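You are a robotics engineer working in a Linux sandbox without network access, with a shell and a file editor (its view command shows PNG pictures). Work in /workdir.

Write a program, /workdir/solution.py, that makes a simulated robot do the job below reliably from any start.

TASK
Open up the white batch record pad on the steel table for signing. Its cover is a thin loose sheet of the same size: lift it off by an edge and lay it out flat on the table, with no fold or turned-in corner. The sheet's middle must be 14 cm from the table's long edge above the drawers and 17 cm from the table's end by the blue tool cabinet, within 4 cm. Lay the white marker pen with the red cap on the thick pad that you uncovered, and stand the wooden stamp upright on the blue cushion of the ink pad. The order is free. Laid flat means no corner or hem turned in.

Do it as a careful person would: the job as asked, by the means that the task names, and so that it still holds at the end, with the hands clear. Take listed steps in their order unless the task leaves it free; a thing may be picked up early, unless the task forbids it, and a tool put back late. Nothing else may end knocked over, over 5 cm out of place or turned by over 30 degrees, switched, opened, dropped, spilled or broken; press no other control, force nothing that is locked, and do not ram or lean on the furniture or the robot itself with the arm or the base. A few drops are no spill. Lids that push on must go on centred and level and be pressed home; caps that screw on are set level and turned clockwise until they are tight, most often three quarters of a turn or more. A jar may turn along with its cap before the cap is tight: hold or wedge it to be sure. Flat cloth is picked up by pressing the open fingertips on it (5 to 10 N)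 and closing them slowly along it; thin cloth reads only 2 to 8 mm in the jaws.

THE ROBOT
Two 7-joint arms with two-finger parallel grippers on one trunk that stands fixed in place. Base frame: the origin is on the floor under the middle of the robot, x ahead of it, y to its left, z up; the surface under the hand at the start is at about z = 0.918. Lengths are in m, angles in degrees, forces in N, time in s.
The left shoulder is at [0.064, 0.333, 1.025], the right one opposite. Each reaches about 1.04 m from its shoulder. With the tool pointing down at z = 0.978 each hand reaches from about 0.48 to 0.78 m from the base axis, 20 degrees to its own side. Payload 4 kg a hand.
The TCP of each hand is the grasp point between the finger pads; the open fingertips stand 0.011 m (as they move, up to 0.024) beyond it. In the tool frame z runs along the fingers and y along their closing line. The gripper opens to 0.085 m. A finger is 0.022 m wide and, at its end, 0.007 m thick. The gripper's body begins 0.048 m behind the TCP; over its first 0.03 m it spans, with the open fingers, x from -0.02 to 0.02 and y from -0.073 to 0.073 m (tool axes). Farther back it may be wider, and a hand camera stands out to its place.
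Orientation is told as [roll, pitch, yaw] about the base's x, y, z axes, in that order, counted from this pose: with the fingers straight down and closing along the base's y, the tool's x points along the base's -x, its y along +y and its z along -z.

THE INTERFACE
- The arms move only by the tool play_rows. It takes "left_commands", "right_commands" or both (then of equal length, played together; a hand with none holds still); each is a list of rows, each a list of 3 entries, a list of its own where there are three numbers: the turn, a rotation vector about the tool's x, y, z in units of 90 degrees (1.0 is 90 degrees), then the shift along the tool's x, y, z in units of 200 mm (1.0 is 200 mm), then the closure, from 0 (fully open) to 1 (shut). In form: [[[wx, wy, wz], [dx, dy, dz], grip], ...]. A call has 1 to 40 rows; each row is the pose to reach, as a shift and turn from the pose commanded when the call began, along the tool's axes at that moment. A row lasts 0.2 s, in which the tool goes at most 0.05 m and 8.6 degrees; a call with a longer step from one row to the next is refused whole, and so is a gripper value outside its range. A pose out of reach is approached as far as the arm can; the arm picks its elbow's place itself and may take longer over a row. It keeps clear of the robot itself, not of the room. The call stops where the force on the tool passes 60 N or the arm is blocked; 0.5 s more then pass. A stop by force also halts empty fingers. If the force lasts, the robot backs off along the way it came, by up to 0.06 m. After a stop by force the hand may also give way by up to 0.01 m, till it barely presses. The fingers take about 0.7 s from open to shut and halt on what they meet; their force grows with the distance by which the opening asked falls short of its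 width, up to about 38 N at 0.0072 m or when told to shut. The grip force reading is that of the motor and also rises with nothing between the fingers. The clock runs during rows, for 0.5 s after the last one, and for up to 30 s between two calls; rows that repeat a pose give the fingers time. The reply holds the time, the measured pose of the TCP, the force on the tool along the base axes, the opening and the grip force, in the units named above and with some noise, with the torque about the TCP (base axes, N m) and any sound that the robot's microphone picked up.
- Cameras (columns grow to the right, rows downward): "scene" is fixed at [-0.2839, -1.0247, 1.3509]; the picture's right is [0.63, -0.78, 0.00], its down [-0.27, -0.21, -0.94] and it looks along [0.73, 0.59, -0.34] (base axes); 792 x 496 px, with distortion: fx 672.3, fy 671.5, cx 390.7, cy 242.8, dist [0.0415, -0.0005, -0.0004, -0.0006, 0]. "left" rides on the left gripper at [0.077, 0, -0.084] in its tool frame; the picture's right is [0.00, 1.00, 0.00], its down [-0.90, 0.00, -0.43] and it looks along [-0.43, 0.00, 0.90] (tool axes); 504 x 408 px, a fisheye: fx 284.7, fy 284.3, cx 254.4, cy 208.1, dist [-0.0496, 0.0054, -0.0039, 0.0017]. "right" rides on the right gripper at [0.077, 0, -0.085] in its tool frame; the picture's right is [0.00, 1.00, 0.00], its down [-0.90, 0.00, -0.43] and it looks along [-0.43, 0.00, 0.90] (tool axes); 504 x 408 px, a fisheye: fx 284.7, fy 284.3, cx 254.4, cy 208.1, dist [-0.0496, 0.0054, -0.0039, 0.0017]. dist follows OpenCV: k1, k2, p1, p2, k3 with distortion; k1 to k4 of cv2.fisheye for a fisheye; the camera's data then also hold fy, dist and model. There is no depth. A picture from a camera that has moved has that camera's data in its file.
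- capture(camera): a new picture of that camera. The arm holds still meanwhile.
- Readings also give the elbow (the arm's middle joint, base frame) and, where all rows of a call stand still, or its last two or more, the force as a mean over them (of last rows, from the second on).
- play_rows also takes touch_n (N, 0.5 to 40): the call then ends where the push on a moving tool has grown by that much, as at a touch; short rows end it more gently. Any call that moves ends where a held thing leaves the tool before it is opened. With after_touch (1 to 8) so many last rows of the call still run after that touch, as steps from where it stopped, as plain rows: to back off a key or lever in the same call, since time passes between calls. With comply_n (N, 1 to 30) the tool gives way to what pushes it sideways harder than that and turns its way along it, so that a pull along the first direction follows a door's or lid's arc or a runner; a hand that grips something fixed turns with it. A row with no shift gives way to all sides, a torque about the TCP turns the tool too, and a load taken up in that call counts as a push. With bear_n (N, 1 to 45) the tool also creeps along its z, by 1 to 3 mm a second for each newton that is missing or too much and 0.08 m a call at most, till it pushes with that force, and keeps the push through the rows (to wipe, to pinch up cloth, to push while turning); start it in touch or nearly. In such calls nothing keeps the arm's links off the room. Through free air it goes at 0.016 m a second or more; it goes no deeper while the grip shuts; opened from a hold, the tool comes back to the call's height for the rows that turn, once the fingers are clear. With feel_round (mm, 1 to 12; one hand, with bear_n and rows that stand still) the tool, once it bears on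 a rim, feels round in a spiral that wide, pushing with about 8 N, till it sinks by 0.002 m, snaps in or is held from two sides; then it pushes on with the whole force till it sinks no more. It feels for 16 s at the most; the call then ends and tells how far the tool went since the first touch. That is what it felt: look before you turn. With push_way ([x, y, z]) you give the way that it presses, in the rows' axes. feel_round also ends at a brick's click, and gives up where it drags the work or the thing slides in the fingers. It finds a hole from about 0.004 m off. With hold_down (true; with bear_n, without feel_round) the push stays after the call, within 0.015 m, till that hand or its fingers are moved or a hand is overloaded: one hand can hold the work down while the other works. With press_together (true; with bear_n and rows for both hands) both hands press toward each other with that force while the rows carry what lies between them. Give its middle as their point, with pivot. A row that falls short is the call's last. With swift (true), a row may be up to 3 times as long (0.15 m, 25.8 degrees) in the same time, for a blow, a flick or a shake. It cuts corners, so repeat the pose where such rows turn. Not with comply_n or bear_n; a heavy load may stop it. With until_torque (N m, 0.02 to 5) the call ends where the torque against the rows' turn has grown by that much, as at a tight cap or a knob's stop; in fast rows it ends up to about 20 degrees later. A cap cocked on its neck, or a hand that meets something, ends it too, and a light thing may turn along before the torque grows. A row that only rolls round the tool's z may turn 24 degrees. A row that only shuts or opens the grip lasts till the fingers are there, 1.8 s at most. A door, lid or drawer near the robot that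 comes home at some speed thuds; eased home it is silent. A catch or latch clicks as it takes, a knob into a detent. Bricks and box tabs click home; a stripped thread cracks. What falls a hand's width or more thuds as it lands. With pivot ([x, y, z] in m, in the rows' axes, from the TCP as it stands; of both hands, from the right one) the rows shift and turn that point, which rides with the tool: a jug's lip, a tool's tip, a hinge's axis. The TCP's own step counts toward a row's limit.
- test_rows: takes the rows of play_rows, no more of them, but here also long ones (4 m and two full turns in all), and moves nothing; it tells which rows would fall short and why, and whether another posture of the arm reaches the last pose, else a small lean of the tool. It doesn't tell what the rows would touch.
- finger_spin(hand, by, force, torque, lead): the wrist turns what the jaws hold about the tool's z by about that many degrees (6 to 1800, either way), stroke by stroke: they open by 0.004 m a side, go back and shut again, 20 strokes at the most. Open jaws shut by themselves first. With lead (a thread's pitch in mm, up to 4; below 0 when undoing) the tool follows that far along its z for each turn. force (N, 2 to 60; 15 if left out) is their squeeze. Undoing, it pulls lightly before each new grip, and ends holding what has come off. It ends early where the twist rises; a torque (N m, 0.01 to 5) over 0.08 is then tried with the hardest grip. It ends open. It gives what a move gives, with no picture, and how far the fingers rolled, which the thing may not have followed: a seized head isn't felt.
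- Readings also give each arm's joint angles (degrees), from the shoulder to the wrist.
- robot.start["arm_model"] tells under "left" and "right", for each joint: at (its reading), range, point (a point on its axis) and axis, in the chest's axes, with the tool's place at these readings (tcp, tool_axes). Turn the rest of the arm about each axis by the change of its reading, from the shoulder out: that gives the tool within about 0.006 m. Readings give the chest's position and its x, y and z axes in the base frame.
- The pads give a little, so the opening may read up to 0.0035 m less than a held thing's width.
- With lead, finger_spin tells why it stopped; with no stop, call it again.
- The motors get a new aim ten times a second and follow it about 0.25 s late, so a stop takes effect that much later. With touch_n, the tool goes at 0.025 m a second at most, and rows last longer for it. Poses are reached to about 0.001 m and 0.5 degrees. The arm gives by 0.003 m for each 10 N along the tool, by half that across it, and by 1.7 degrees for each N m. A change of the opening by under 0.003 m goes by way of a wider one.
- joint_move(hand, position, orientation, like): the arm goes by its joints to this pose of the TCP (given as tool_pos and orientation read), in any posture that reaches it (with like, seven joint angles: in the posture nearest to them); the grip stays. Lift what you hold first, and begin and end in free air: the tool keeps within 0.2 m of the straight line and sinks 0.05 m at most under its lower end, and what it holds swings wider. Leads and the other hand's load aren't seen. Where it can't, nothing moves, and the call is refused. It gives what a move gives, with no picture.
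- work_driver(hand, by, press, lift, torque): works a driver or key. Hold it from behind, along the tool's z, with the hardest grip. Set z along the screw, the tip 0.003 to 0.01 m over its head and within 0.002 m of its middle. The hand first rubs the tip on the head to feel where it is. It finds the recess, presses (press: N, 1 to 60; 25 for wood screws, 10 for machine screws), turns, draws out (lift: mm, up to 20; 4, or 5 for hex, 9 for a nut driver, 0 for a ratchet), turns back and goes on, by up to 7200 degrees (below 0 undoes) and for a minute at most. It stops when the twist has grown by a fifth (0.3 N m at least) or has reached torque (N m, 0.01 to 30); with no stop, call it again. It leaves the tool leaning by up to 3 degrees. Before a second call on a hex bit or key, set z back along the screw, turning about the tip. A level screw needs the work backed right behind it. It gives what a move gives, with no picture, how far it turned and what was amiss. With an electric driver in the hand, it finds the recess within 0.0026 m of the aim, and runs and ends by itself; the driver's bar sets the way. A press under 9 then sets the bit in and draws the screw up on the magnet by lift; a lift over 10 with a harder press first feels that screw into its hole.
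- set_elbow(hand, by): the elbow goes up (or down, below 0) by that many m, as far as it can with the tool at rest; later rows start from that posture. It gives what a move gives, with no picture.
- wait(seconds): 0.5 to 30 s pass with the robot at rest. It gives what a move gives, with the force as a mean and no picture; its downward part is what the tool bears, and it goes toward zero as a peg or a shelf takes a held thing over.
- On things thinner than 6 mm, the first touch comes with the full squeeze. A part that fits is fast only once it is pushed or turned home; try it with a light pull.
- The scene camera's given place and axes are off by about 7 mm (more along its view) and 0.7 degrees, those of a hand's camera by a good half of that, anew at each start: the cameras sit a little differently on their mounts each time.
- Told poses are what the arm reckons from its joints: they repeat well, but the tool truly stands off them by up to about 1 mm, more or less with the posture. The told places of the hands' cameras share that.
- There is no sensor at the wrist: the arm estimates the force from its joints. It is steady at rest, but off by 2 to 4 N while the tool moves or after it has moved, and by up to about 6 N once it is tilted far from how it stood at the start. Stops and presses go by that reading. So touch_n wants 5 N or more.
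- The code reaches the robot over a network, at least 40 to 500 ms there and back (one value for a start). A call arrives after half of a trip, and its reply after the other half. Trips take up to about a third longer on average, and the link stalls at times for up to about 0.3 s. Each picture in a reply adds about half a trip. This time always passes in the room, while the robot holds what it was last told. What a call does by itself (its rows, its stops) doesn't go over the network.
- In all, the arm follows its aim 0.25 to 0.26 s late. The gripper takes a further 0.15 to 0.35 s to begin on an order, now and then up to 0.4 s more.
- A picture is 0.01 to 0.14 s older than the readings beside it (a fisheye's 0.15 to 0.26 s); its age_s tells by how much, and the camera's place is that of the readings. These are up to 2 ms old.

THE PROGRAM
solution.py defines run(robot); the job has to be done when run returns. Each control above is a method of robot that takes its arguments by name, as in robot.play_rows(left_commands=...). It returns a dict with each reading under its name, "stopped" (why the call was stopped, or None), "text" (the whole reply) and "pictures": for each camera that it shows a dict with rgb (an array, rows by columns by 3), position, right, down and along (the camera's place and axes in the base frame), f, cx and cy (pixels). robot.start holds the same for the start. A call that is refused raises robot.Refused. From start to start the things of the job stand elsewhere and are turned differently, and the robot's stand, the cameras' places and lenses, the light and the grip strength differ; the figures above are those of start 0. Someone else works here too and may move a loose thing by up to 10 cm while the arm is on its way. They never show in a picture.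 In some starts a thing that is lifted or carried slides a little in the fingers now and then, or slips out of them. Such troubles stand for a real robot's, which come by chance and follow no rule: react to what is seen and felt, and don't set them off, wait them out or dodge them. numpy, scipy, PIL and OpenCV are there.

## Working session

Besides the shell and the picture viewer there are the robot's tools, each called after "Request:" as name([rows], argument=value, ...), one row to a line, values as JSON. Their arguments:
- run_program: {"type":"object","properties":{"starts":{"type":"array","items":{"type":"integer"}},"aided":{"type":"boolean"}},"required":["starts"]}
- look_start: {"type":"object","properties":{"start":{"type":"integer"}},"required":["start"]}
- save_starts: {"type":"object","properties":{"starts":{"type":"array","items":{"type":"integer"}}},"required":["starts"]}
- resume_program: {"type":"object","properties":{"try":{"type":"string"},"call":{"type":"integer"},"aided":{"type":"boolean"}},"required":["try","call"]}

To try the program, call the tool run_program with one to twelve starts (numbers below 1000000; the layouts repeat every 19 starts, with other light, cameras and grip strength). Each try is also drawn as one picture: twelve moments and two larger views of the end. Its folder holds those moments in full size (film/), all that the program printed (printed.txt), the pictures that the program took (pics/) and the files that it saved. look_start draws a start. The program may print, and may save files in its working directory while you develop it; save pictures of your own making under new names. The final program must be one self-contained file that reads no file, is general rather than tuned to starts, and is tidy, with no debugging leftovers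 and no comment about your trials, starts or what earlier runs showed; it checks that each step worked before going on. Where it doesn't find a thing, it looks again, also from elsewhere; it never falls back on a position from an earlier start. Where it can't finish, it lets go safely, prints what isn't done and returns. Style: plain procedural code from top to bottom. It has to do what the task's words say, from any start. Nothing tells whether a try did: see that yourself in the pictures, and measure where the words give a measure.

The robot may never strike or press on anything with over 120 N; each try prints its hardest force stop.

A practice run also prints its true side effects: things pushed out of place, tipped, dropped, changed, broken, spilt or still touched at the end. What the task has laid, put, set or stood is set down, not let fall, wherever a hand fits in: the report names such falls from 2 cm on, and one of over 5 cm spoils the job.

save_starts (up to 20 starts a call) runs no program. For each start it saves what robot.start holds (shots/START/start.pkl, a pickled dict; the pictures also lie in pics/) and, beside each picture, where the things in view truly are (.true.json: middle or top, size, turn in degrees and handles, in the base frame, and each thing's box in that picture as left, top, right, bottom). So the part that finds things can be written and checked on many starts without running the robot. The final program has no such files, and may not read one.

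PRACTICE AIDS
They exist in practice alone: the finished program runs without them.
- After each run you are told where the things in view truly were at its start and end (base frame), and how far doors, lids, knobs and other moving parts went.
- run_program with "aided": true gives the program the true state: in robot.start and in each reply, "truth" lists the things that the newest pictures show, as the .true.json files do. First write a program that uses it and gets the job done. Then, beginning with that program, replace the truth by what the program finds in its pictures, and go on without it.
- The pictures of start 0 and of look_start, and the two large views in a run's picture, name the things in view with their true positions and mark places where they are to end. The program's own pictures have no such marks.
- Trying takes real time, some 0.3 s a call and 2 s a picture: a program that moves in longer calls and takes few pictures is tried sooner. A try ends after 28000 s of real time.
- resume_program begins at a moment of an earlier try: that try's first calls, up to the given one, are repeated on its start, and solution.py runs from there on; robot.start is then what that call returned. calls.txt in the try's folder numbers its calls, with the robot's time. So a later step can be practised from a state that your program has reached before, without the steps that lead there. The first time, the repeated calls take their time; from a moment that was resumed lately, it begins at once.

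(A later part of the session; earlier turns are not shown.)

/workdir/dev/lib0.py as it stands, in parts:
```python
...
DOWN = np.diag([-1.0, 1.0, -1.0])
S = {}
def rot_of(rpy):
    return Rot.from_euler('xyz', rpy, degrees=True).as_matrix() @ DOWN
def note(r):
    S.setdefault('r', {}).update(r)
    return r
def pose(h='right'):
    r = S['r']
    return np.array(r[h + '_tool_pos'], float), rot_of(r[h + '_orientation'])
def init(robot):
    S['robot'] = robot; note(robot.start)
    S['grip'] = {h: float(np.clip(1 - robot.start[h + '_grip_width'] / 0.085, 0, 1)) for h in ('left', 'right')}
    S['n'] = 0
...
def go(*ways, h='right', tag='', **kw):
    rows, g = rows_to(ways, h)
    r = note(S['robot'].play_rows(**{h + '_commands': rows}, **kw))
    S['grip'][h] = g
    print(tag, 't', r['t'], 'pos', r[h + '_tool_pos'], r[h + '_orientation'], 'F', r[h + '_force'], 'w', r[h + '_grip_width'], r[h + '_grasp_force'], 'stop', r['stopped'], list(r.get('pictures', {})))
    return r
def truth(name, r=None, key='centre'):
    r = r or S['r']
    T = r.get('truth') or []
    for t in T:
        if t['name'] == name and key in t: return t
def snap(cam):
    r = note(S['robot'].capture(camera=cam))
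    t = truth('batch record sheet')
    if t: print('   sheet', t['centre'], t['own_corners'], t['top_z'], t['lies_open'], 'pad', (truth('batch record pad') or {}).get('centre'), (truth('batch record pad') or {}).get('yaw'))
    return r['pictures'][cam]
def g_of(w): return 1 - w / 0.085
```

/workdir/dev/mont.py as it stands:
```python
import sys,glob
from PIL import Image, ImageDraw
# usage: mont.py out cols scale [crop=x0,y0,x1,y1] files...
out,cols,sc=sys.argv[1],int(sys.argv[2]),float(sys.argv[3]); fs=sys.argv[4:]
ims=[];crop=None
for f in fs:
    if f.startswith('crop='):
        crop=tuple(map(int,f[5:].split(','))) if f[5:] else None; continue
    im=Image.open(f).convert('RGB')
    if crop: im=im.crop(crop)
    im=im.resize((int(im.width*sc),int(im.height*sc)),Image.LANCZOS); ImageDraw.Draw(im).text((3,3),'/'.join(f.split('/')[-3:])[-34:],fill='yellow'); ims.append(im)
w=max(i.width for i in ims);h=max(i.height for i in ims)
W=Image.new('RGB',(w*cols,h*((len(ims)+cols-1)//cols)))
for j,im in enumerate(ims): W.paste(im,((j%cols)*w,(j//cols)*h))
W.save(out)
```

Request:
resume_program(try="004_start16", call=16, aided=true)

```text
start 16: the program ran to its end; ended at 48 s after 9 calls; force stops 0; side effects: none; picture: runs/005_start16/film.png
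truly, at the start (base frame, m): batch record sheet middle [0.37, -0.58, 0.925], its own corners [[0.318, -0.506, 0.925], [0.318, -0.654, 0.925], [0.423, -0.654, 0.925], [0.423, -0.506, 0.925]], 100% lying open; steel table top [0.47, -0.07, 0.918], turned 0.0 degrees; marker pen middle [0.346, -0.404, 0.927], turned -58.0 degrees; batch record pad middle [0.37, -0.58, 0.921], turned 90.0 degrees; rubber stamp middle [0.659, -0.358, 0.957], turned 60.0 degrees; ink pad top [0.387, -0.157, 0.932], turned 48.0 degrees; gold cap middle [0.56, -0.09, 1.007], turned -103.0 degrees; gold cap middle [0.571, 0.03, 1.007], turned -75.0 degrees; sample bottle middle [0.56, -0.09, 0.964], turned -103.0 degrees; reject bottle middle [0.571, 0.03, 0.964], turned -75.0 degrees; gold cap middle [0.659, -0.021, 1.007], turned -75.0 degrees; gold cap middle [0.58, 0.159, 1.007], turned -99.0 degrees; start button middle [0.557, -0.465, 0.982], slid to -0.0 (shut 0.0, open 0.004); ink pad middle [0.36, -0.133, 0.926], turned 48.0 degrees; sample bottle middle [0.659, -0.021, 0.964], turned -75.0 degrees; gold cap middle [0.671, 0.109, 1.007], turned -108.0 degrees
truly, at the end (base frame, m): batch record sheet middle [0.389, -0.781, 0.925], its own corners [[0.334, -0.712, 0.918], [0.354, -0.859, 0.92], [0.433, -0.854, 0.924], [0.435, -0.706, 0.919]], 88% lying open; steel table top [0.47, -0.07, 0.918], turned 0.0 degrees; marker pen middle [0.346, -0.404, 0.927], turned -58.0 degrees; batch record pad middle [0.37, -0.58, 0.921], turned 90.0 degrees; rubber stamp middle [0.659, -0.358, 0.957], turned 60.0 degrees; ink pad top [0.387, -0.157, 0.932], turned 48.0 degrees; carton belt switch middle [0.559, -0.72, 0.986], turned to 0.0 degrees (shut 0.0, open 90.0); counter reset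 button middle [0.557, -0.66, 0.982], slid to -0.0 (shut 0.0, open 0.004); emergency stop middle [0.569, -0.84, 1.005], slid to 0.0 (shut 0.0, open 0.008); jog button middle [0.557, -0.595, 0.982], slid to -0.0 (shut 0.0, open 0.004); stop button middle [0.557, -0.53, 0.982], slid to -0.0 (shut 0.0, open 0.004); main switch middle [0.645, -0.84, 0.985], turned to 90.0 degrees (shut 0.0, open 90.0); gold cap middle [0.562, 0.271, 1.007], turned -114.0 degrees; direction switch middle [0.645, -0.565, 0.986], turned to 0.0 degrees (shut 0.0, open 90.0); start button middle [0.557, -0.465, 0.982], slid to -0.0 (shut 0.0, open 0.004); gold cap middle [0.58, 0.159, 1.007], turned -99.0 degrees
truly, parts that move: start button slides from 0 (shut) to 4 (open) mm: -0 at the start, -0 to -0 on the way, -0 at the end; stop button slides from 0 (shut) to 4 (open) mm: -0 at the start, -0 to -0 on the way, -0 at the end; jog button slides from 0 (shut) to 4 (open) mm: -0 at the start, -0 to -0 on the way, -0 at the end; speed dial turns from 0 (shut) to 90 (open) degrees: 45 at the start, 45 to 45 on the way, 45 at the end; counter reset button slides from 0 (shut) to 4 (open) mm: -0 at the start, -0 to -0 on the way, -0 at the end; carton belt switch turns from 0 (shut) to 90 (open) degrees: 0 at the start, 0 to 0 on the way, 0 at the end; direction switch turns from 0 (shut) to 90 (open) degrees: 0 at the start, 0 to 0 on the way, 0 at the end; emergency stop slides from 0 (shut) to 8 (open) mm: 0 at the start, 0 to 0 on the way, 0 at the end
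over t 31.6 pos [0.3801, -0.8389, 0.9591] [-0.1, 0.1, 90.0] F [0.5, -0.4, 0.2] w 0.0017 18.0 stop None []
   sheet [0.384, -0.781, 0.933] [[0.345, -0.706, 0.919], [0.347, -0.853, 0.924], [0.407, -0.857, 0.918], [0.438, -0.713, 0.932]] 0.952 0.75 pad [0.37, -0.58, 0.921] 90.0
touch t 34.3 pos [0.3807, -0.8403, 0.9438] [-0.1, 0.1, 89.9] F [0.4, 0.0, 1.3] w 0.0017 17.1 stop stopped in row 9 (right hand): the force on the tool changed by as much as was asked; the commanded pose now lies on the row's line, as far along as the tool got []
   sheet [0.382, -0.782, 0.926] [[0.341, -0.707, 0.918], [0.348, -0.855, 0.927], [0.413, -0.855, 0.927], [0.43, -0.713, 0.937]] 0.95 0.74 pad [0.37, -0.58, 0.921] 90.0
open t 43.0 pos [0.3803, -0.8397, 0.9454] [-0.1, 0.1, 90.0] F [0.1, 0.4, 0.1] w 0.0455 0.0 stop None []
   sheet [0.389, -0.782, 0.925] [[0.334, -0.712, 0.919], [0.354, -0.859, 0.919], [0.433, -0.854, 0.922], [0.435, -0.707, 0.921]] 0.939 0.89 pad [0.37, -0.58, 0.921] 90.0
up t 47.4 pos [0.3801, -0.7204, 1.1204] [-0.2, 0.0, 0.0] F [1.2, -1.0, 0.2] w 0.0851 0.0 stop None []
   sheet [0.389, -0.781, 0.925] [[0.334, -0.712, 0.918], [0.354, -0.859, 0.92], [0.433, -0.854, 0.924], [0.435, -0.706, 0.919]] 0.94 0.88 pad [0.37, -0.58, 0.921] 90.0
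   sheet [0.389, -0.781, 0.925] [[0.334, -0.712, 0.918], [0.354, -0.859, 0.92], [0.433, -0.854, 0.924], [0.435, -0.706, 0.919]] 0.94 0.88 pad [0.37, -0.58, 0.921] 90.0
```

```bash
cd /workdir; P=runs/005_start16/pics; ls $P/*.png; python3 dev/mont.py dev/m.png 2 1.4 $(ls $P/*right.png | tail -1) crop=330,250,792,496 $(ls $P/*scene.png | tail -1)
```

```text
runs/005_start16/pics/024_scene.png
runs/005_start16/pics/026_scene.png
runs/005_start16/pics/029_scene.png
runs/005_start16/pics/031_right.png
runs/005_start16/pics/032_scene.png
```

View /workdir/dev/m.png

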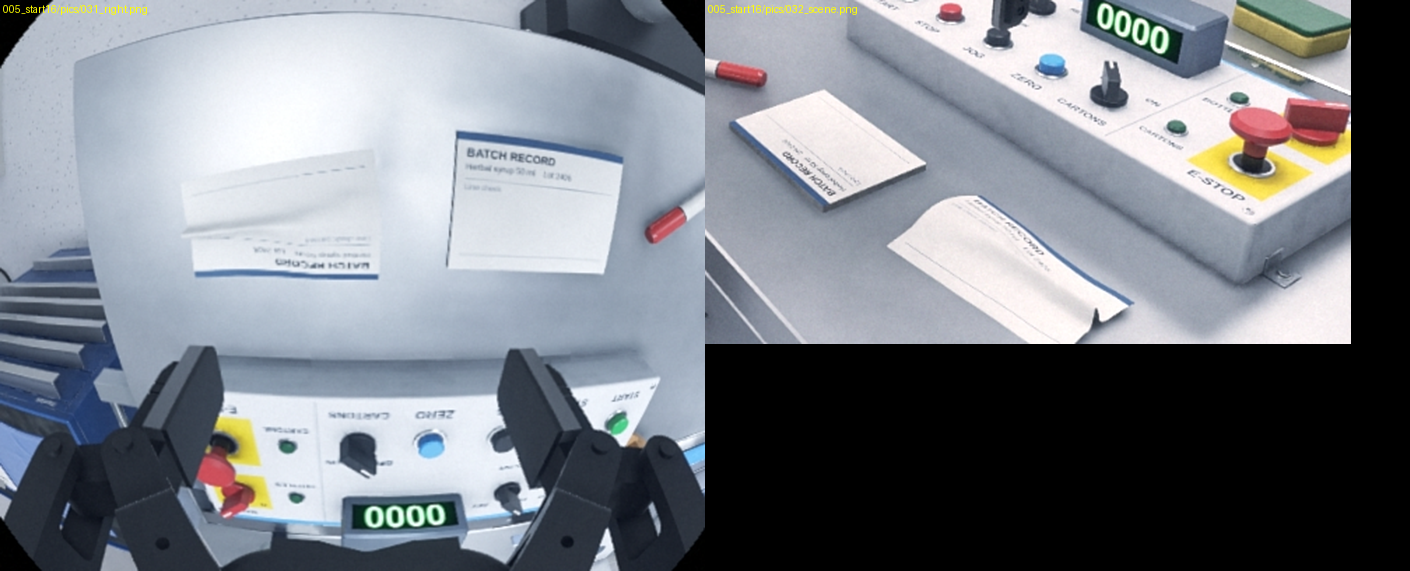

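```bash
cd /workdir; cat >> dev/lib0.py <<'EOF'
def ext(w):
    return 0.024 - 0.057 * (1 - np.sqrt(1 - ((w / 2 - 0.006) / 0.057) ** 2))
def scoop_R(az, th):
    d = np.array([np.cos(np.radians(az)), np.sin(np.radians(az)), 0]); t = np.radians(th); up = np.array([0, 0, 1.0])
    z = d * np.cos(t) - up * np.sin(t); y = d * np.sin(t) + up * np.cos(t)
    return np.column_stack([np.cross(y, z), y, z])
def tcp_for(tip, R, w):
    """TCP that puts the lower finger's inner tip edge at tip."""
    return np.array(tip) - R @ np.array([0, -w / 2, ext(w)])
def tip_now(w=None):
    p, R = pose(); w = S['r']['right_grip_width'] if w is None else w
    return p + R @ np.array([0, -w / 2, ext(w)])
EOF
sed -i "s/'stop', r\['stopped'\], list(r.get('pictures', {})))/'stop', (r['stopped'] or '')[:70], 'tip', tip_now().round(4))/" dev/lib0.py
cat > dev/e3.py <<'EOF'
def run(robot):
    init(robot)
    pad = np.array(truth('batch record pad')['centre'])
    go(dict(p=[0.35, 0.25, 1.25]), h='left')
    at = np.array([pad[0], pad[1] - 0.074 + 0.045, 0.96])
    go(dict(p=[at[0], at[1], 1.05], R=DOWN, g=1.0), dict(p=at, n=3))
    go(dict(p=at - [0, 0, 0.02], step=0.002), touch_n=5, tag='touch')
    p, R = pose()
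    go(dict(n=2), dict(p=p + [0, -0.028, 0], step=0.003), dict(n=1), bear_n=3, tag='slide')
    p, R = pose()
    go(dict(p=p + [0, 0, 0.02], step=0.01), tag='up')
    snap('right')
    edge = truth('batch record sheet')['own_corners'][1][1]
    R = scoop_R(90, 45); w = 0.03
    tip = np.array([pad[0], edge - 0.006, 0.918 + 0.015])
    go(dict(p=tcp_for(tip + [0, 0, 0.03], R, w), R=R, g=g_of(w)), dict(p=tcp_for(tip, R, w), n=3), tag='tilt')
    snap('right')
    go(dict(p=tcp_for(tip - [0, 0, 0.02], R, w), step=0.002), touch_n=5, tag='touch')
    snap('right'); snap('scene')
    p, R = pose()
    for k in range(1, 4):
        go(dict(p=p + [0, 0.007 * k, 0.0008], step=0.003), tag='in')
        snap('right')
    snap('scene')
EOF
cat dev/lib0.py dev/e3.py > solution.py
```

```text
(no output)
```

Request:
run_program(starts=[16], aided=true)

```text
start 16: the program ran to its end; ended at 25 s after 18 calls; force stops 0; side effects: batch sheet is still touched; picture: runs/006_start16/film.png
truly, at the start (base frame, m): batch record sheet middle [0.37, -0.58, 0.925], its own corners [[0.318, -0.506, 0.925], [0.318, -0.654, 0.925], [0.423, -0.654, 0.925], [0.423, -0.506, 0.925]], 100% lying open; steel table top [0.47, -0.07, 0.918], turned 0.0 degrees; marker pen middle [0.346, -0.404, 0.927], turned -58.0 degrees; batch record pad middle [0.37, -0.58, 0.921], turned 90.0 degrees; rubber stamp middle [0.659, -0.358, 0.957], turned 60.0 degrees; ink pad top [0.387, -0.157, 0.932], turned 48.0 degrees; gold cap middle [0.56, -0.09, 1.007], turned -103.0 degrees; gold cap middle [0.571, 0.03, 1.007], turned -75.0 degrees; sample bottle middle [0.56, -0.09, 0.964], turned -103.0 degrees; reject bottle middle [0.571, 0.03, 0.964], turned -75.0 degrees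; gold cap middle [0.659, -0.021, 1.007], turned -75.0 degrees; gold cap middle [0.58, 0.159, 1.007], turned -99.0 degrees; start button middle [0.557, -0.465, 0.982], slid to -0.0 (shut 0.0, open 0.004); ink pad middle [0.36, -0.133, 0.926], turned 48.0 degrees; sample bottle middle [0.659, -0.021, 0.964], turned -75.0 degrees; gold cap middle [0.671, 0.109, 1.007], turned -108.0 degrees
truly, at the end (base frame, m): batch record sheet middle [0.37, -0.595, 0.925], its own corners [[0.318, -0.521, 0.925], [0.317, -0.669, 0.925], [0.422, -0.669, 0.925], [0.423, -0.521, 0.925]], 100% lying open; steel table top [0.47, -0.07, 0.918], turned 0.0 degrees; marker pen middle [0.346, -0.404, 0.927], turned -58.0 degrees; batch record pad middle [0.37, -0.58, 0.921], turned 90.0 degrees; rubber stamp middle [0.659, -0.358, 0.957], turned 60.0 degrees; ink pad top [0.387, -0.157, 0.932], turned 48.0 degrees; counter reset button middle [0.557, -0.66, 0.982], slid to -0.0 (shut 0.0, open 0.004); carton belt switch middle [0.559, -0.72, 0.986], turned to 0.0 degrees (shut 0.0, open 90.0); jog button middle [0.557, -0.595, 0.982], slid to -0.0 (shut 0.0, open 0.004); stop button middle [0.557, -0.53, 0.982], slid to -0.0 (shut 0.0, open 0.004); right table drawer middle [0.382, -0.5, 0.761], slid to 0.0 (shut 0.0, open 0.3); emergency stop middle [0.569, -0.84, 1.005], slid to 0.0 (shut 0.0, open 0.008); start button middle [0.557, -0.465, 0.982], slid to -0.0 (shut 0.0, open 0.004); direction switch middle [0.645, -0.565, 0.986], turned to 0.0 degrees (shut 0.0, open 90.0); gold cap middle [0.562, 0.271, 1.007], turned -114.0 degrees; main switch middle [0.645, -0.84, 0.985], turned to 90.0 degrees (shut 0.0, open 90.0)
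truly, parts that move: start button slides from 0 (shut) to 4 (open) mm: -0 at the start, -0 to -0 on the way, -0 at the end; stop button slides from 0 (shut) to 4 (open) mm: -0 at the start, -0 to -0 on the way, -0 at the end; jog button slides from 0 (shut) to 4 (open) mm: -0 at the start, -0 to -0 on the way, -0 at the end; speed dial turns from 0 (shut) to 90 (open) degrees: 45 at the start, 45 to 45 on the way, 45 at the end; counter reset button slides from 0 (shut) to 4 (open) mm: -0 at the start, -0 to -0 on the way, -0 at the end; carton belt switch turns from 0 (shut) to 90 (open) degrees: 0 at the start, 0 to 0 on the way, 0 at the end; right table drawer slides from 0 (shut) to 300 (open) mm: 0 at the start, 0 to 0 on the way, 0 at the end; direction switch turns from 0 (shut) to 90 (open) degrees: 0 at the start, 0 to 0 on the way, 0 at the end
6 ]
touch t 7.2 pos [0.3701, -0.6091, 0.9503] [-0.1, -0.1, 0.1] F [0.6, 0.3, 0.8] w 0.0 22.7 stop stopped in row 7 (right hand): the force on the tool changed by as muc tip [ 0.3701 -0.6091  0.9266]
slide t 10.5 pos [0.3703, -0.6368, 0.95] [-0.1, -0.2, 0.1] F [1.4, 1.8, 4.5] w 0.0 22.7 stop  tip [ 0.3704 -0.6368  0.9263]
up t 11.7 pos [0.3699, -0.6371, 0.9684] [-0.1, -0.1, 0.1] F [1.5, 0.2, -0.7] w 0.0 22.6 stop  tip [ 0.3699 -0.6371  0.9447]
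   sheet [0.37, -0.608, 0.925] [[0.318, -0.534, 0.925], [0.318, -0.682, 0.924], [0.423, -0.682, 0.925], [0.423, -0.534, 0.925]] 0.926 1.0 pad [0.37, -0.58, 0.921] 90.0
tilt t 16.2 pos [0.3701, -0.6941, 0.9599] [45.2, 0.1, -0.2] F [-0.4, 0.0, -1.0] w 0.0304 0.2 stop  tip [ 0.3701 -0.6883  0.9327]
   sheet [0.37, -0.608, 0.925] [[0.318, -0.534, 0.925], [0.318, -0.682, 0.924], [0.423, -0.682, 0.925], [0.423, -0.534, 0.925]] 0.926 1.0 pad [0.37, -0.58, 0.921] 90.0
touch t 19.0 pos [0.3697, -0.6943, 0.9499] [45.0, 0.0, -0.1] F [-2.0, 1.1, -0.5] w 0.03 0.0 stop stopped in row 9 (right hand): the force on the tool changed by as muc tip [ 0.3697 -0.6884  0.9228]
   sheet [0.37, -0.608, 0.925] [[0.318, -0.534, 0.925], [0.318, -0.682, 0.924], [0.423, -0.682, 0.925], [0.423, -0.534, 0.925]] 0.926 1.0 pad [0.37, -0.58, 0.921] 90.0
   sheet [0.37, -0.608, 0.925] [[0.318, -0.534, 0.925], [0.318, -0.682, 0.924], [0.423, -0.682, 0.925], [0.423, -0.534, 0.925]] 0.926 1.0 pad [0.37, -0.58, 0.921] 90.0
in t 20.9 pos [0.3699, -0.6864, 0.9498] [44.9, 0.0, -0.2] F [-1.8, -1.0, -1.4] w 0.0304 0.1 stop  tip [ 0.3699 -0.6808  0.9226]
   sheet [0.37, -0.608, 0.925] [[0.318, -0.534, 0.925], [0.318, -0.682, 0.924], [0.423, -0.682, 0.925], [0.423, -0.534, 0.925]] 0.926 1.0 pad [0.37, -0.58, 0.921] 90.0
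in t 22.6 pos [0.3696, -0.6814, 0.951] [44.9, 0.0, -0.2] F [-2.5, -0.6, -2.4] w 0.0304 0.0 stop  tip [ 0.3696 -0.6758  0.9238]
   sheet [0.37, -0.603, 0.925] [[0.318, -0.529, 0.925], [0.318, -0.677, 0.925], [0.423, -0.677, 0.926], [0.423, -0.529, 0.925]] 0.926 1.0 pad [0.37, -0.58, 0.921] 90.0
in t 24.2 pos [0.3695, -0.6732, 0.9502] [44.9, 0.0, -0.2] F [-1.2, 0.2, -1.6] w 0.0304 0.0 stop  tip [ 0.3695 -0.6676  0.923 ]
   sheet [0.37, -0.595, 0.925] [[0.318, -0.521, 0.925], [0.317, -0.669, 0.925], [0.422, -0.669, 0.925], [0.423, -0.521, 0.925]] 0.926 1.0 pad [0.37, -0.58, 0.921] 90.0
   sheet [0.37, -0.595, 0.925] [[0.318, -0.521, 0.925], [0.317, -0.669, 0.925], [0.422, -0.669, 0.925], [0.423, -0.521, 0.925]] 0.926 1.0 pad [0.37, -0.58, 0.921] 90.0
```

```bash
cd /workdir; P=runs/006_start16/pics; python3 dev/mont.py dev/m.png 3 2 crop=130,160,380,330 $(ls $P/*right.png | tail -4|head -3); python3 dev/mont.py dev/m2.png 1 2 crop=330,130,792,420 $(ls $P/*scene.png | tail -1); python3 dev/mont.py dev/m.png 1 1 dev/m.png dev/m2.png; python3 -c "
from PIL import Image
a=Image.open('dev/m.png'); a.crop((0,0,1500,340)).save('dev/a.png'); W=Image.new('RGB',(1500,920)); W.paste(a.crop((0,0,1500,340)),(0,0)); W.paste(Image.open('dev/m2.png'),(0,340)); W.save('dev/m.png')"
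```

```text
(no output)
```

View /workdir/dev/m.png

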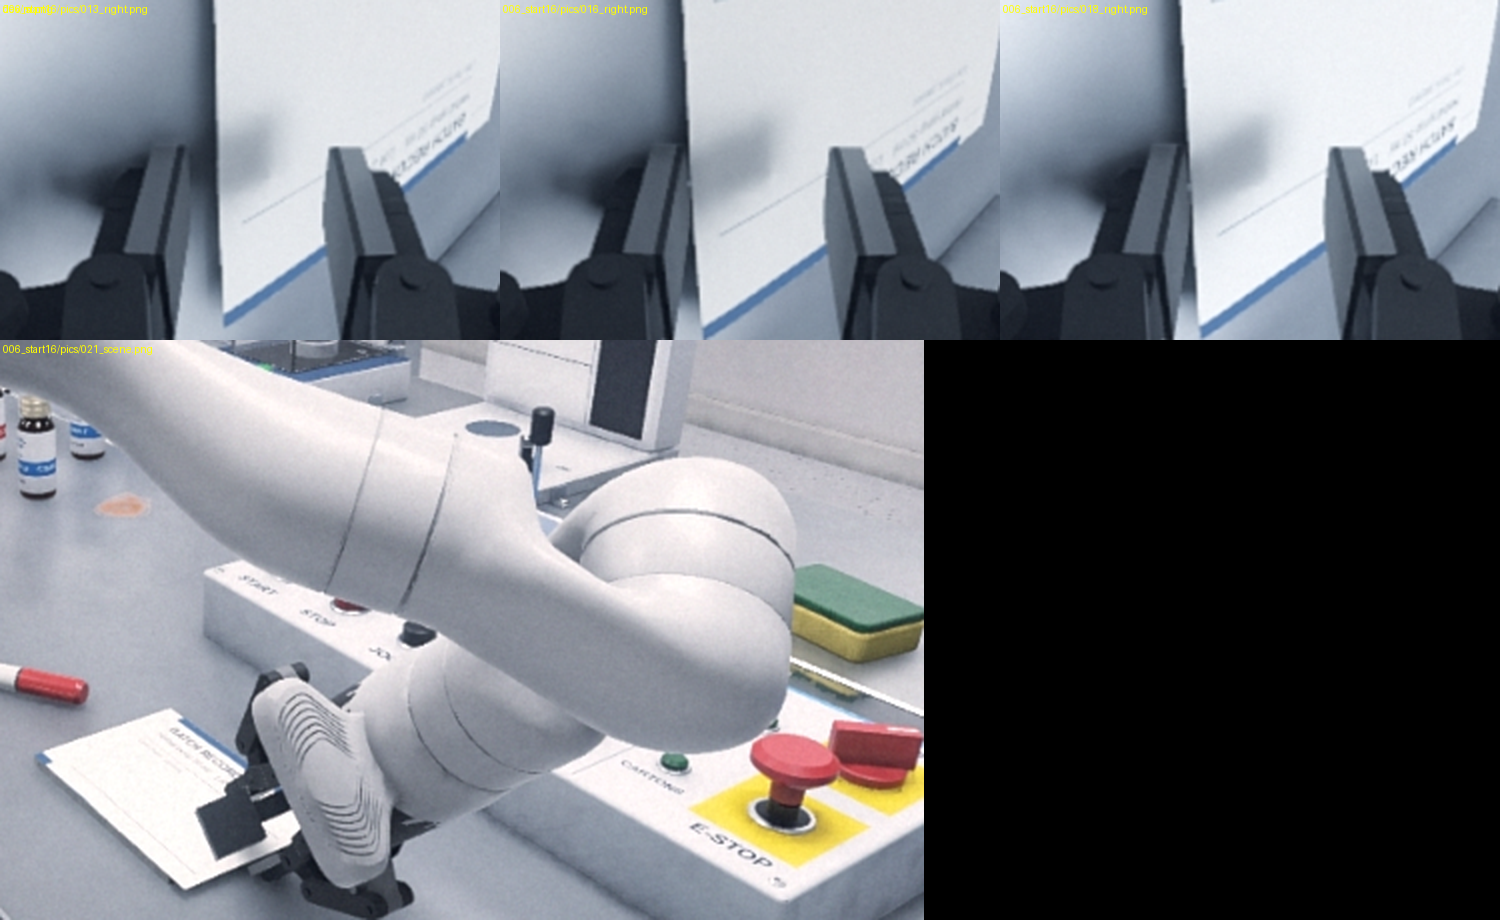

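```bash
cd /workdir; cat runs/006_start16/calls.txt | tr '\n' ';'; cat > dev/e4.py <<'EOF'
def run(robot):
    init(robot)
    p, R = pose()
    w = 0.03
    tip = np.array([0.37, -0.677, 0.9228])
    go(dict(p=tcp_for(tip, R, w), step=0.002), tag='in')
    snap('right')
    tip = tip + [0, 0.003, 0.010]
    go(dict(p=tcp_for(tip, R, w), step=0.002), tag='raise')
    snap('right')
    go(*[dict(p=tcp_for(tip + [0, 0.001, 0.001], R, v), g=g_of(v)) for v in np.linspace(0.027, 0.0, 10)], dict(n=4), tag='close')
    snap('right')
    p, R = pose()
    go(dict(p=p + [0, 0, 0.03], step=0.005), tag='lift')
    snap('right')
    go(dict(p=p + [0, -0.05, 0.03], step=0.01), tag='pull')
    snap('right'); snap('scene')
EOF
cat dev/lib0.py dev/e4.py > solution.py
```

```text
1 2.2 s play_rows;2 5.1 s play_rows;3 7.2 s play_rows;4 10.5 s play_rows;5 11.7 s play_rows;6 11.9 s capture;7 16.2 s play_rows;8 16.4 s capture;9 19.0 s play_rows;10 19.2 s capture;11 19.5 s capture;12 20.9 s play_rows;13 21.2 s capture;14 22.6 s play_rows;15 22.8 s capture;16 24.2 s play_rows;17 24.4 s capture;18 24.7 s capture;
```

Request:
resume_program(try="006_start16", call=12, aided=true)

```text
start 16: the program ran to its end; ended at 32 s after 11 calls; force stops 0; side effects: none; picture: runs/007_start16/film.png
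truly, at the start (base frame, m): batch record sheet middle [0.37, -0.58, 0.925], its own corners [[0.318, -0.506, 0.925], [0.318, -0.654, 0.925], [0.423, -0.654, 0.925], [0.423, -0.506, 0.925]], 100% lying open; steel table top [0.47, -0.07, 0.918], turned 0.0 degrees; marker pen middle [0.346, -0.404, 0.927], turned -58.0 degrees; batch record pad middle [0.37, -0.58, 0.921], turned 90.0 degrees; rubber stamp middle [0.659, -0.358, 0.957], turned 60.0 degrees; ink pad top [0.387, -0.157, 0.932], turned 48.0 degrees; gold cap middle [0.56, -0.09, 1.007], turned -103.0 degrees; gold cap middle [0.571, 0.03, 1.007], turned -75.0 degrees; sample bottle middle [0.56, -0.09, 0.964], turned -103.0 degrees; reject bottle middle [0.571, 0.03, 0.964], turned -75.0 degrees; gold cap middle [0.659, -0.021, 1.007], turned -75.0 degrees; gold cap middle [0.58, 0.159, 1.007], turned -99.0 degrees; start button middle [0.557, -0.465, 0.982], slid to -0.0 (shut 0.0, open 0.004); ink pad middle [0.36, -0.133, 0.926], turned 48.0 degrees; sample bottle middle [0.659, -0.021, 0.964], turned -75.0 degrees; gold cap middle [0.671, 0.109, 1.007], turned -108.0 degrees
truly, at the end (base frame, m): batch record sheet middle [0.37, -0.601, 0.925], its own corners [[0.318, -0.527, 0.925], [0.318, -0.675, 0.925], [0.423, -0.675, 0.925], [0.423, -0.527, 0.925]], 100% lying open; steel table top [0.47, -0.07, 0.918], turned 0.0 degrees; marker pen middle [0.346, -0.404, 0.927], turned -58.0 degrees; batch record pad middle [0.37, -0.58, 0.921], turned 90.0 degrees; rubber stamp middle [0.659, -0.358, 0.957], turned 60.0 degrees; ink pad top [0.387, -0.157, 0.932], turned 48.0 degrees; carton belt switch middle [0.559, -0.72, 0.986], turned to 0.0 degrees (shut 0.0, open 90.0); counter reset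 button middle [0.557, -0.66, 0.982], slid to -0.0 (shut 0.0, open 0.004); jog button middle [0.557, -0.595, 0.982], slid to -0.0 (shut 0.0, open 0.004); emergency stop middle [0.569, -0.84, 1.005], slid to 0.0 (shut 0.0, open 0.008); stop button middle [0.557, -0.53, 0.982], slid to -0.0 (shut 0.0, open 0.004); right table drawer middle [0.382, -0.5, 0.761], slid to 0.0 (shut 0.0, open 0.3); start button middle [0.557, -0.465, 0.982], slid to -0.0 (shut 0.0, open 0.004); direction switch middle [0.645, -0.565, 0.986], turned to 0.0 degrees (shut 0.0, open 90.0); main switch middle [0.645, -0.84, 0.985], turned to 90.0 degrees (shut 0.0, open 90.0); gold cap middle [0.562, 0.271, 1.007], turned -114.0 degrees
truly, parts that move: start button slides from 0 (shut) to 4 (open) mm: -0 at the start, -0 to -0 on the way, -0 at the end; stop button slides from 0 (shut) to 4 (open) mm: -0 at the start, -0 to -0 on the way, -0 at the end; jog button slides from 0 (shut) to 4 (open) mm: -0 at the start, -0 to -0 on the way, -0 at the end; speed dial turns from 0 (shut) to 90 (open) degrees: 45 at the start, 45 to 45 on the way, 45 at the end; counter reset button slides from 0 (shut) to 4 (open) mm: -0 at the start, -0 to -0 on the way, -0 at the end; carton belt switch turns from 0 (shut) to 90 (open) degrees: 0 at the start, 0 to 0 on the way, 0 at the end; right table drawer slides from 0 (shut) to 300 (open) mm: 0 at the start, 0 to 0 on the way, 0 at the end; direction switch turns from 0 (shut) to 90 (open) degrees: 0 at the start, 0 to 0 on the way, 0 at the end
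in t 22.1 pos [0.37, -0.6832, 0.9499] [45.0, 0.0, -0.2] F [-1.1, -0.6, -1.6] w 0.0304 0.0 stop  tip [ 0.37   -0.6775  0.9227]
   sheet [0.37, -0.605, 0.925] [[0.318, -0.531, 0.925], [0.318, -0.679, 0.925], [0.423, -0.679, 0.925], [0.423, -0.531, 0.925]] 0.926 1.0 pad [0.37, -0.58, 0.921] 90.0
raise t 24.3 pos [0.3701, -0.6797, 0.9602] [44.9, 0.0, -0.2] F [-1.7, 0.4, -2.0] w 0.0304 0.1 stop  tip [ 0.3701 -0.6741  0.933 ]
   sheet [0.37, -0.601, 0.925] [[0.318, -0.527, 0.925], [0.318, -0.675, 0.925], [0.423, -0.675, 0.925], [0.423, -0.527, 0.925]] 0.926 1.0 pad [0.37, -0.58, 0.921] 90.0
close t 28.1 pos [0.3702, -0.6893, 0.9508] [45.2, 0.3, -0.3] F [-1.0, 0.6, -0.2] w 0.0 23.3 stop  tip [ 0.3702 -0.6725  0.9341]
   sheet [0.37, -0.601, 0.925] [[0.318, -0.527, 0.925], [0.318, -0.675, 0.925], [0.423, -0.675, 0.925], [0.423, -0.527, 0.925]] 0.926 1.0 pad [0.37, -0.58, 0.921] 90.0
lift t 30.5 pos [0.3696, -0.6892, 0.9802] [45.1, 0.3, -0.3] F [-1.3, -1.5, -1.2] w 0.0 23.0 stop  tip [ 0.3696 -0.6724  0.9635]
   sheet [0.37, -0.601, 0.925] [[0.318, -0.527, 0.925], [0.318, -0.675, 0.925], [0.423, -0.675, 0.925], [0.423, -0.527, 0.925]] 0.926 1.0 pad [0.37, -0.58, 0.921] 90.0
pull t 31.8 pos [0.3699, -0.7006, 0.9801] [44.9, -0.1, -0.3] F [-1.8, 0.2, -1.2] w 0.0 22.8 stop  tip [ 0.37   -0.6839  0.9633]
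   sheet [0.37, -0.601, 0.925] [[0.318, -0.527, 0.925], [0.318, -0.675, 0.925], [0.423, -0.675, 0.925], [0.423, -0.527, 0.925]] 0.926 1.0 pad [0.37, -0.58, 0.921] 90.0
   sheet [0.37, -0.601, 0.925] [[0.318, -0.527, 0.925], [0.318, -0.675, 0.925], [0.423, -0.675, 0.925], [0.423, -0.527, 0.925]] 0.926 1.0 pad [0.37, -0.58, 0.921] 90.0
```

```bash
cd /workdir; cat > dev/kin.py <<'EOF'
import numpy as np, pickle
from scipy.spatial.transform import Rotation as Rot
from scipy.optimize import least_squares
exec(open('/workdir/dev/lib0.py').read())
d=pickle.load(open('/workdir/shots/0/start.pkl','rb'))
CH=np.array(d['chest position'])
def fk(q,h='right'):
    m=d['arm_model'][h]; R=np.eye(3); t=np.zeros(3); pts=[];axs=[]
    for i in range(7):
        a=np.array(m['axis'][i]);a=a/np.linalg.norm(a); p=np.array(m['point'][i])
        pts.append(R@p+t+CH); axs.append(R@a)
        an=np.radians(q[i]-m['at'][i]); K=np.array([[0,-a[2],a[1]],[a[2],0,-a[0]],[-a[1],a[0],0]])
        Ri=np.eye(3)+np.sin(an)*K+(1-np.cos(an))*K@K
        t=R@(p-Ri@p)+t; R=R@Ri
    return R@np.array(m['tcp'])+t+CH, R@np.array(m['tool_axes']).T, np.array(pts), np.array(axs)
def ik(p,R,q0,h='right',it=60,margin=3):
    m=d['arm_model'][h]; lo,hi=np.array(m['range']).T; lo=lo+margin; hi=hi-margin; q=np.clip(q0,lo,hi).astype(float)
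    for _ in range(it):
        P,Q,pts,axs=fk(q,h)
        e=np.r_[p-P,0.3*Rot.from_matrix(R@Q.T).as_rotvec()]
        if np.linalg.norm(e)<5e-4: return q
        J=np.vstack([np.cross(axs,P-pts).T,0.3*axs.T])
        for k in range(2):
            dq=np.degrees(J.T@np.linalg.solve(J@J.T+1e-4*np.eye(6),e))
            J[:,((q<=lo)&(dq<0))|((q>=hi)&(dq>0))]=0
        q=np.clip(q+dq*min(1,25/abs(dq).max()),lo,hi)
    return None
def any_ik(p,R,h='right',n=12,seed=0):
    rg=np.random.default_rng(seed); lo,hi=np.array(d['arm_model'][h]['range']).T; out=[]
    for _ in range(n):
        q=ik(p,R,rg.uniform(lo,hi)*0.8,h,it=40)
        if q is not None: out.append(q)
    return out
EOF
cat > dev/k1.py <<'EOF'
exec(open('/workdir/dev/kin.py').read())
from multiprocessing import Pool
def cell(a):
    tip,az,th=a
    R=scoop_R(az,th); p=tcp_for(tip,R,0.06)
    ok=False
    for Rr in (R,R@np.diag([-1,-1,1.0])):
        for q in any_ik(p,Rr,n=6):
            if fk(q)[2][3][2]>1.05: ok=True
        if ok: break
    return ok
azs=[-90,-60,-30,0,30,45,60,90]
with Pool(2) as P:
  for name,tips in (('near edge',[(0.29,-0.58),(0.29,-0.63),(0.34,-0.53),(0.39,-0.58)]),('-y edge',[(0.37,-0.73),(0.47,-0.68)]),('goal near edge',[(0.33,-0.83),(0.38,-0.83),(0.43,-0.78)])):
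    for tip in tips:
        s=''
        for th in (15,30,45,60):
            s+=f' th{th}:'+''.join('#' if o else '.' for o in P.map(cell,[((*tip,0.924),az,th) for az in azs]))
        print(name,tip,s)
print(azs)
EOF
time python3 dev/k1.py
```

```text
near edge (0.29, -0.58)  th15:...##### th30:...##### th45:#..##### th60:########
near edge (0.29, -0.63)  th15:...####. th30:...##### th45:#.###### th60:########
near edge (0.34, -0.53)  th15:#...#### th30:#...#### th45:#..##### th60:########
near edge (0.39, -0.58)  th15:#..##### th30:#..##### th45:######## th60:########
-y edge (0.37, -0.73)  th15:#..####. th30:#######. th45:#######. th60:########
-y edge (0.47, -0.68)  th15:##.####. th30:#######. th45:#######. th60:########
goal near edge (0.33, -0.83)  th15:#####... th30:######.. th45:######.. th60:#######.
goal near edge (0.38, -0.83)  th15:#####... th30:######.. th45:######.. th60:#######.
goal near edge (0.43, -0.78)  th15:######.. th30:######.. th45:#######. th60:#######.
[-90, -60, -30, 0, 30, 45, 60, 90]<string>:26: RuntimeWarning: divide by zero encountered in scalar divide

real	0m6.468s
user	0m11.105s
sys	0m0.116s
```

```bash
cd /workdir; cat > dev/k2.py <<'EOF'
exec(open('/workdir/dev/kin.py').read())
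np.set_printoptions(precision=2,suppress=True,linewidth=150)
for q0,nm in (([-24.1, 11.6, 19.0, 83.8, -3.8, 85.2, -137.0],'A'),([24.1, 11.6, 0, 83.8, 0, 85.2, -60.0],'B')):
  P,Q,pts,_=fk(np.array(q0)); print(nm,P,Rot.from_matrix(Q@DOWN).as_euler('xyz',degrees=True),pts[3])
for i in range(19):
    print(i,pickle.load(open(f'shots/{i}/start.pkl','rb'))['right_joint angles'],end='; ')
print()
for flip in (1,-1):
  for tip in ((0.29,-0.58),(0.34,-0.53)):
    q=np.array([-48, 11.6, 0, 83.8, 0, 85.2, -130.0]) ; q=ik(np.array([*tip,1.0]),DOWN,q)
    for yaw in np.arange(0,91,10): 
        qq=ik(np.array([*tip,1.0]),rot_of([0,0,-yaw*flip]),q)
        if qq is None: qq=ik(np.array([*tip,1.0]),rot_of([0,0,-yaw*flip]),q*[1,1,1,1,1,1,-1])
        q=qq
    for th in range(90,14,-5):
        R=scoop_R(0,th)@np.diag([flip,flip,1.0]); q=ik(tcp_for([*tip,0.924],scoop_R(0,th),0.05),R,q)
        if q is None: print('fail',th); break
        if th in(90,45,30,15): print(flip,tip,th,q.round(),'elbow',fk(q)[2][3],'wrist',fk(q)[2][5])
EOF
python3 dev/k2.py
```

```text
A [ 0.37 -0.58  1.1 ] [ 0.01 -0.03 -0.06] [ 0.14 -0.37  1.44]
B [ 0.42 -0.17  1.1 ] [  0.53  -0.3  144.1 ] [ 0.14 -0.3   1.44]
0 [-109.9, -9.0, -74.9, 82.8, -8.8, 99.3, -146.2]; 1 [-53.4, -5.0, -24.4, 88.3, -2.1, 96.3, -151.1]; 2 [-8.1, -1.2, 9.2, 78.0, 0.2, 103.1, -162.6]; 3 [83.8, -20.9, 53.1, 83.9, 17.5, 108.2, 153.0]; 4 [-54.7, -5.5, -24.6, 91.2, -2.3, 93.8, -150.0]; 5 [0.6, 6.9, 35.4, 84.2, -4.1, 90.1, -145.4]; 6 [-16.8, -1.4, 1.0, 80.3, 0.0, 101.1, -162.1]; 7 [-54.7, -5.5, -24.1, 88.3, -2.3, 96.6, -149.5]; 8 [-10.8, 0.0, 3.0, 84.3, 0.0, 95.7, -166.2]; 9 [103.2, -31.7, 52.0, 85.7, 26.7, 112.8, 135.3]; 10 [15.9, 12.6, 51.5, 80.4, -9.9, 91.6, -145.5]; 11 [-17.4, -2.7, 3.5, 79.9, 0.2, 102.7, -159.1]; 12 [31.5, 8.1, 60.3, 85.4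, -7.2, 90.5, -151.6]; 13 [-7.1, -1.1, 10.3, 76.8, 0.2, 104.2, -162.5]; 14 [4.8, 4.9, 39.5, 78.5, -3.1, 97.8, -145.9]; 15 [101.9, -30.3, 51.4, 81.9, 26.0, 115.7, 137.3]; 16 [-8.5, -0.6, 6.7, 80.3, 0.1, 100.3, -164.7]; 17 [-4.4, -1.3, 13.4, 76.2, 0.3, 105.0, -162.1]; 18 [-0.2, 1.1, 11.4, 82.7, -0.2, 96.2, -168.5]; 
1 (0.29, -0.58) 90 [  13.   45.   97.  113.  -45.   79. -171.] elbow [ 0.36 -0.28  1.32] wrist [ 0.31 -0.58  1.25]
1 (0.29, -0.58) 45 [ -27.   23.   78.  138.  -68.   78. -121.] elbow [ 0.21 -0.42  1.41] wrist [ 0.07 -0.58  1.18]
1 (0.29, -0.58) 30 [-55.  35.  63. 142. -70.  96. -98.] elbow [ 0.19 -0.54  1.37] wrist [ 0.02 -0.58  1.11]
1 (0.29, -0.58) 15 [-94.  41.  20. 142. -72.  87. -85.] elbow [ 0.04 -0.61  1.34] wrist [-0.02 -0.58  1.03]
1 (0.34, -0.53) 90 [  20.   58.  109.  112.  -54.   94. -172.] elbow [ 0.4  -0.22  1.24] wrist [ 0.36 -0.53  1.25]
fail 45
-1 (0.29, -0.58) 90 [-53.  14. -10. 111.   3.  55. -48.] elbow [ 0.12 -0.41  1.43] wrist [ 0.31 -0.58  1.25]
-1 (0.29, -0.58) 45 [-93.  11.  -7. 136. -63.  51.  45.] elbow [ 0.05 -0.41  1.44] wrist [ 0.07 -0.58  1.18]
-1 (0.29, -0.58) 30 [-104.   23.   -4.  140.  -71.   62.   71.] elbow [ 0.02 -0.49  1.41] wrist [ 0.02 -0.58  1.11]
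-1 (0.29, -0.58) 15 [-112.   40.   -5.  141.  -72.   72.   90.] elbow [-0.05 -0.58  1.35] wrist [-0.02 -0.58  1.03]
-1 (0.34, -0.53) 90 [-45.  15. -14. 110.   5.  56. -61.] elbow [ 0.13 -0.41  1.43] wrist [ 0.36 -0.53  1.25]
-1 (0.34, -0.53) 45 [-83.   7. -12. 142. -74.  43.  44.] elbow [ 0.06 -0.38  1.44] wrist [ 0.12 -0.53  1.18]
fail 40
```

```bash
cd /workdir; cat >> dev/lib0.py <<'EOF'
FLIP = np.diag([-1.0, -1.0, 1.0])
def tipR(R):
    return R if R[2, 1] >= 0 else R @ FLIP
def tcp_for(tip, R, w):
    return np.array(tip) - tipR(R) @ np.array([0, -w / 2, ext(w)])
def tip_now(w=None):
    p, R = pose(); w = S['r']['right_grip_width'] if w is None else w
    return p + tipR(R) @ np.array([0, -w / 2, ext(w)])
def sheet():
    return np.array(truth('batch record sheet')['own_corners'])
EOF
cat > dev/e5.py <<'EOF'
def run(robot):
    init(robot)
    pad = np.array(truth('batch record pad')['centre'])
    go(dict(p=[0.35, 0.25, 1.25]), h='left')
    at = np.array([pad[0] + 0.015, pad[1], 0.96])
    R = scoop_R(0, 90) @ FLIP
    r = note(robot.joint_move(hand='right', position=[at[0], at[1], 1.08], orientation=list(Rot.from_matrix(R @ DOWN).as_euler('xyz', degrees=True)), like=[-50, 14, -10, 105, 3, 60, -50]))
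    print(r['right_joint angles'], r['right_orientation'], r['t'])
    go(dict(p=at + [0, 0, 0.02], g=1.0), dict(p=at, n=3))
    go(dict(p=at - [0, 0, 0.02], step=0.002), touch_n=5, tag='touch')
    p, R = pose()
    go(dict(n=2), dict(p=p + [-0.035, 0, 0], step=0.003), dict(n=1), bear_n=3, tag='slide')
    p, R = pose()
    go(dict(p=p + [0, 0, 0.02], step=0.01), tag='up')
    snap('right')
    edge = sheet()[0][0]
    w = 0.05
    for th in (40, 30, 20):
        R = scoop_R(0, th) @ FLIP
        tip = np.array([edge - 0.006, pad[1], 0.918 + 0.015])
        go(dict(p=tcp_for(tip + [0, 0, 0.02], R, w), R=R, g=g_of(w)), dict(p=tcp_for(tip, R, w), n=3), tag='tilt')
        go(dict(p=tcp_for(tip - [0, 0, 0.015], R, w), step=0.001), touch_n=5, tag='touch')
        print(S['r']['right_joint angles'])
        snap('right')
    snap('scene')
    p, R = pose()
    for k in range(1, 4):
        go(dict(p=p + [0.008 * k, 0, 0], step=0.002), tag='in')
        snap('right')
    snap('scene')
EOF
cat dev/lib0.py dev/e5.py > solution.py
```

```text
(no output)
```

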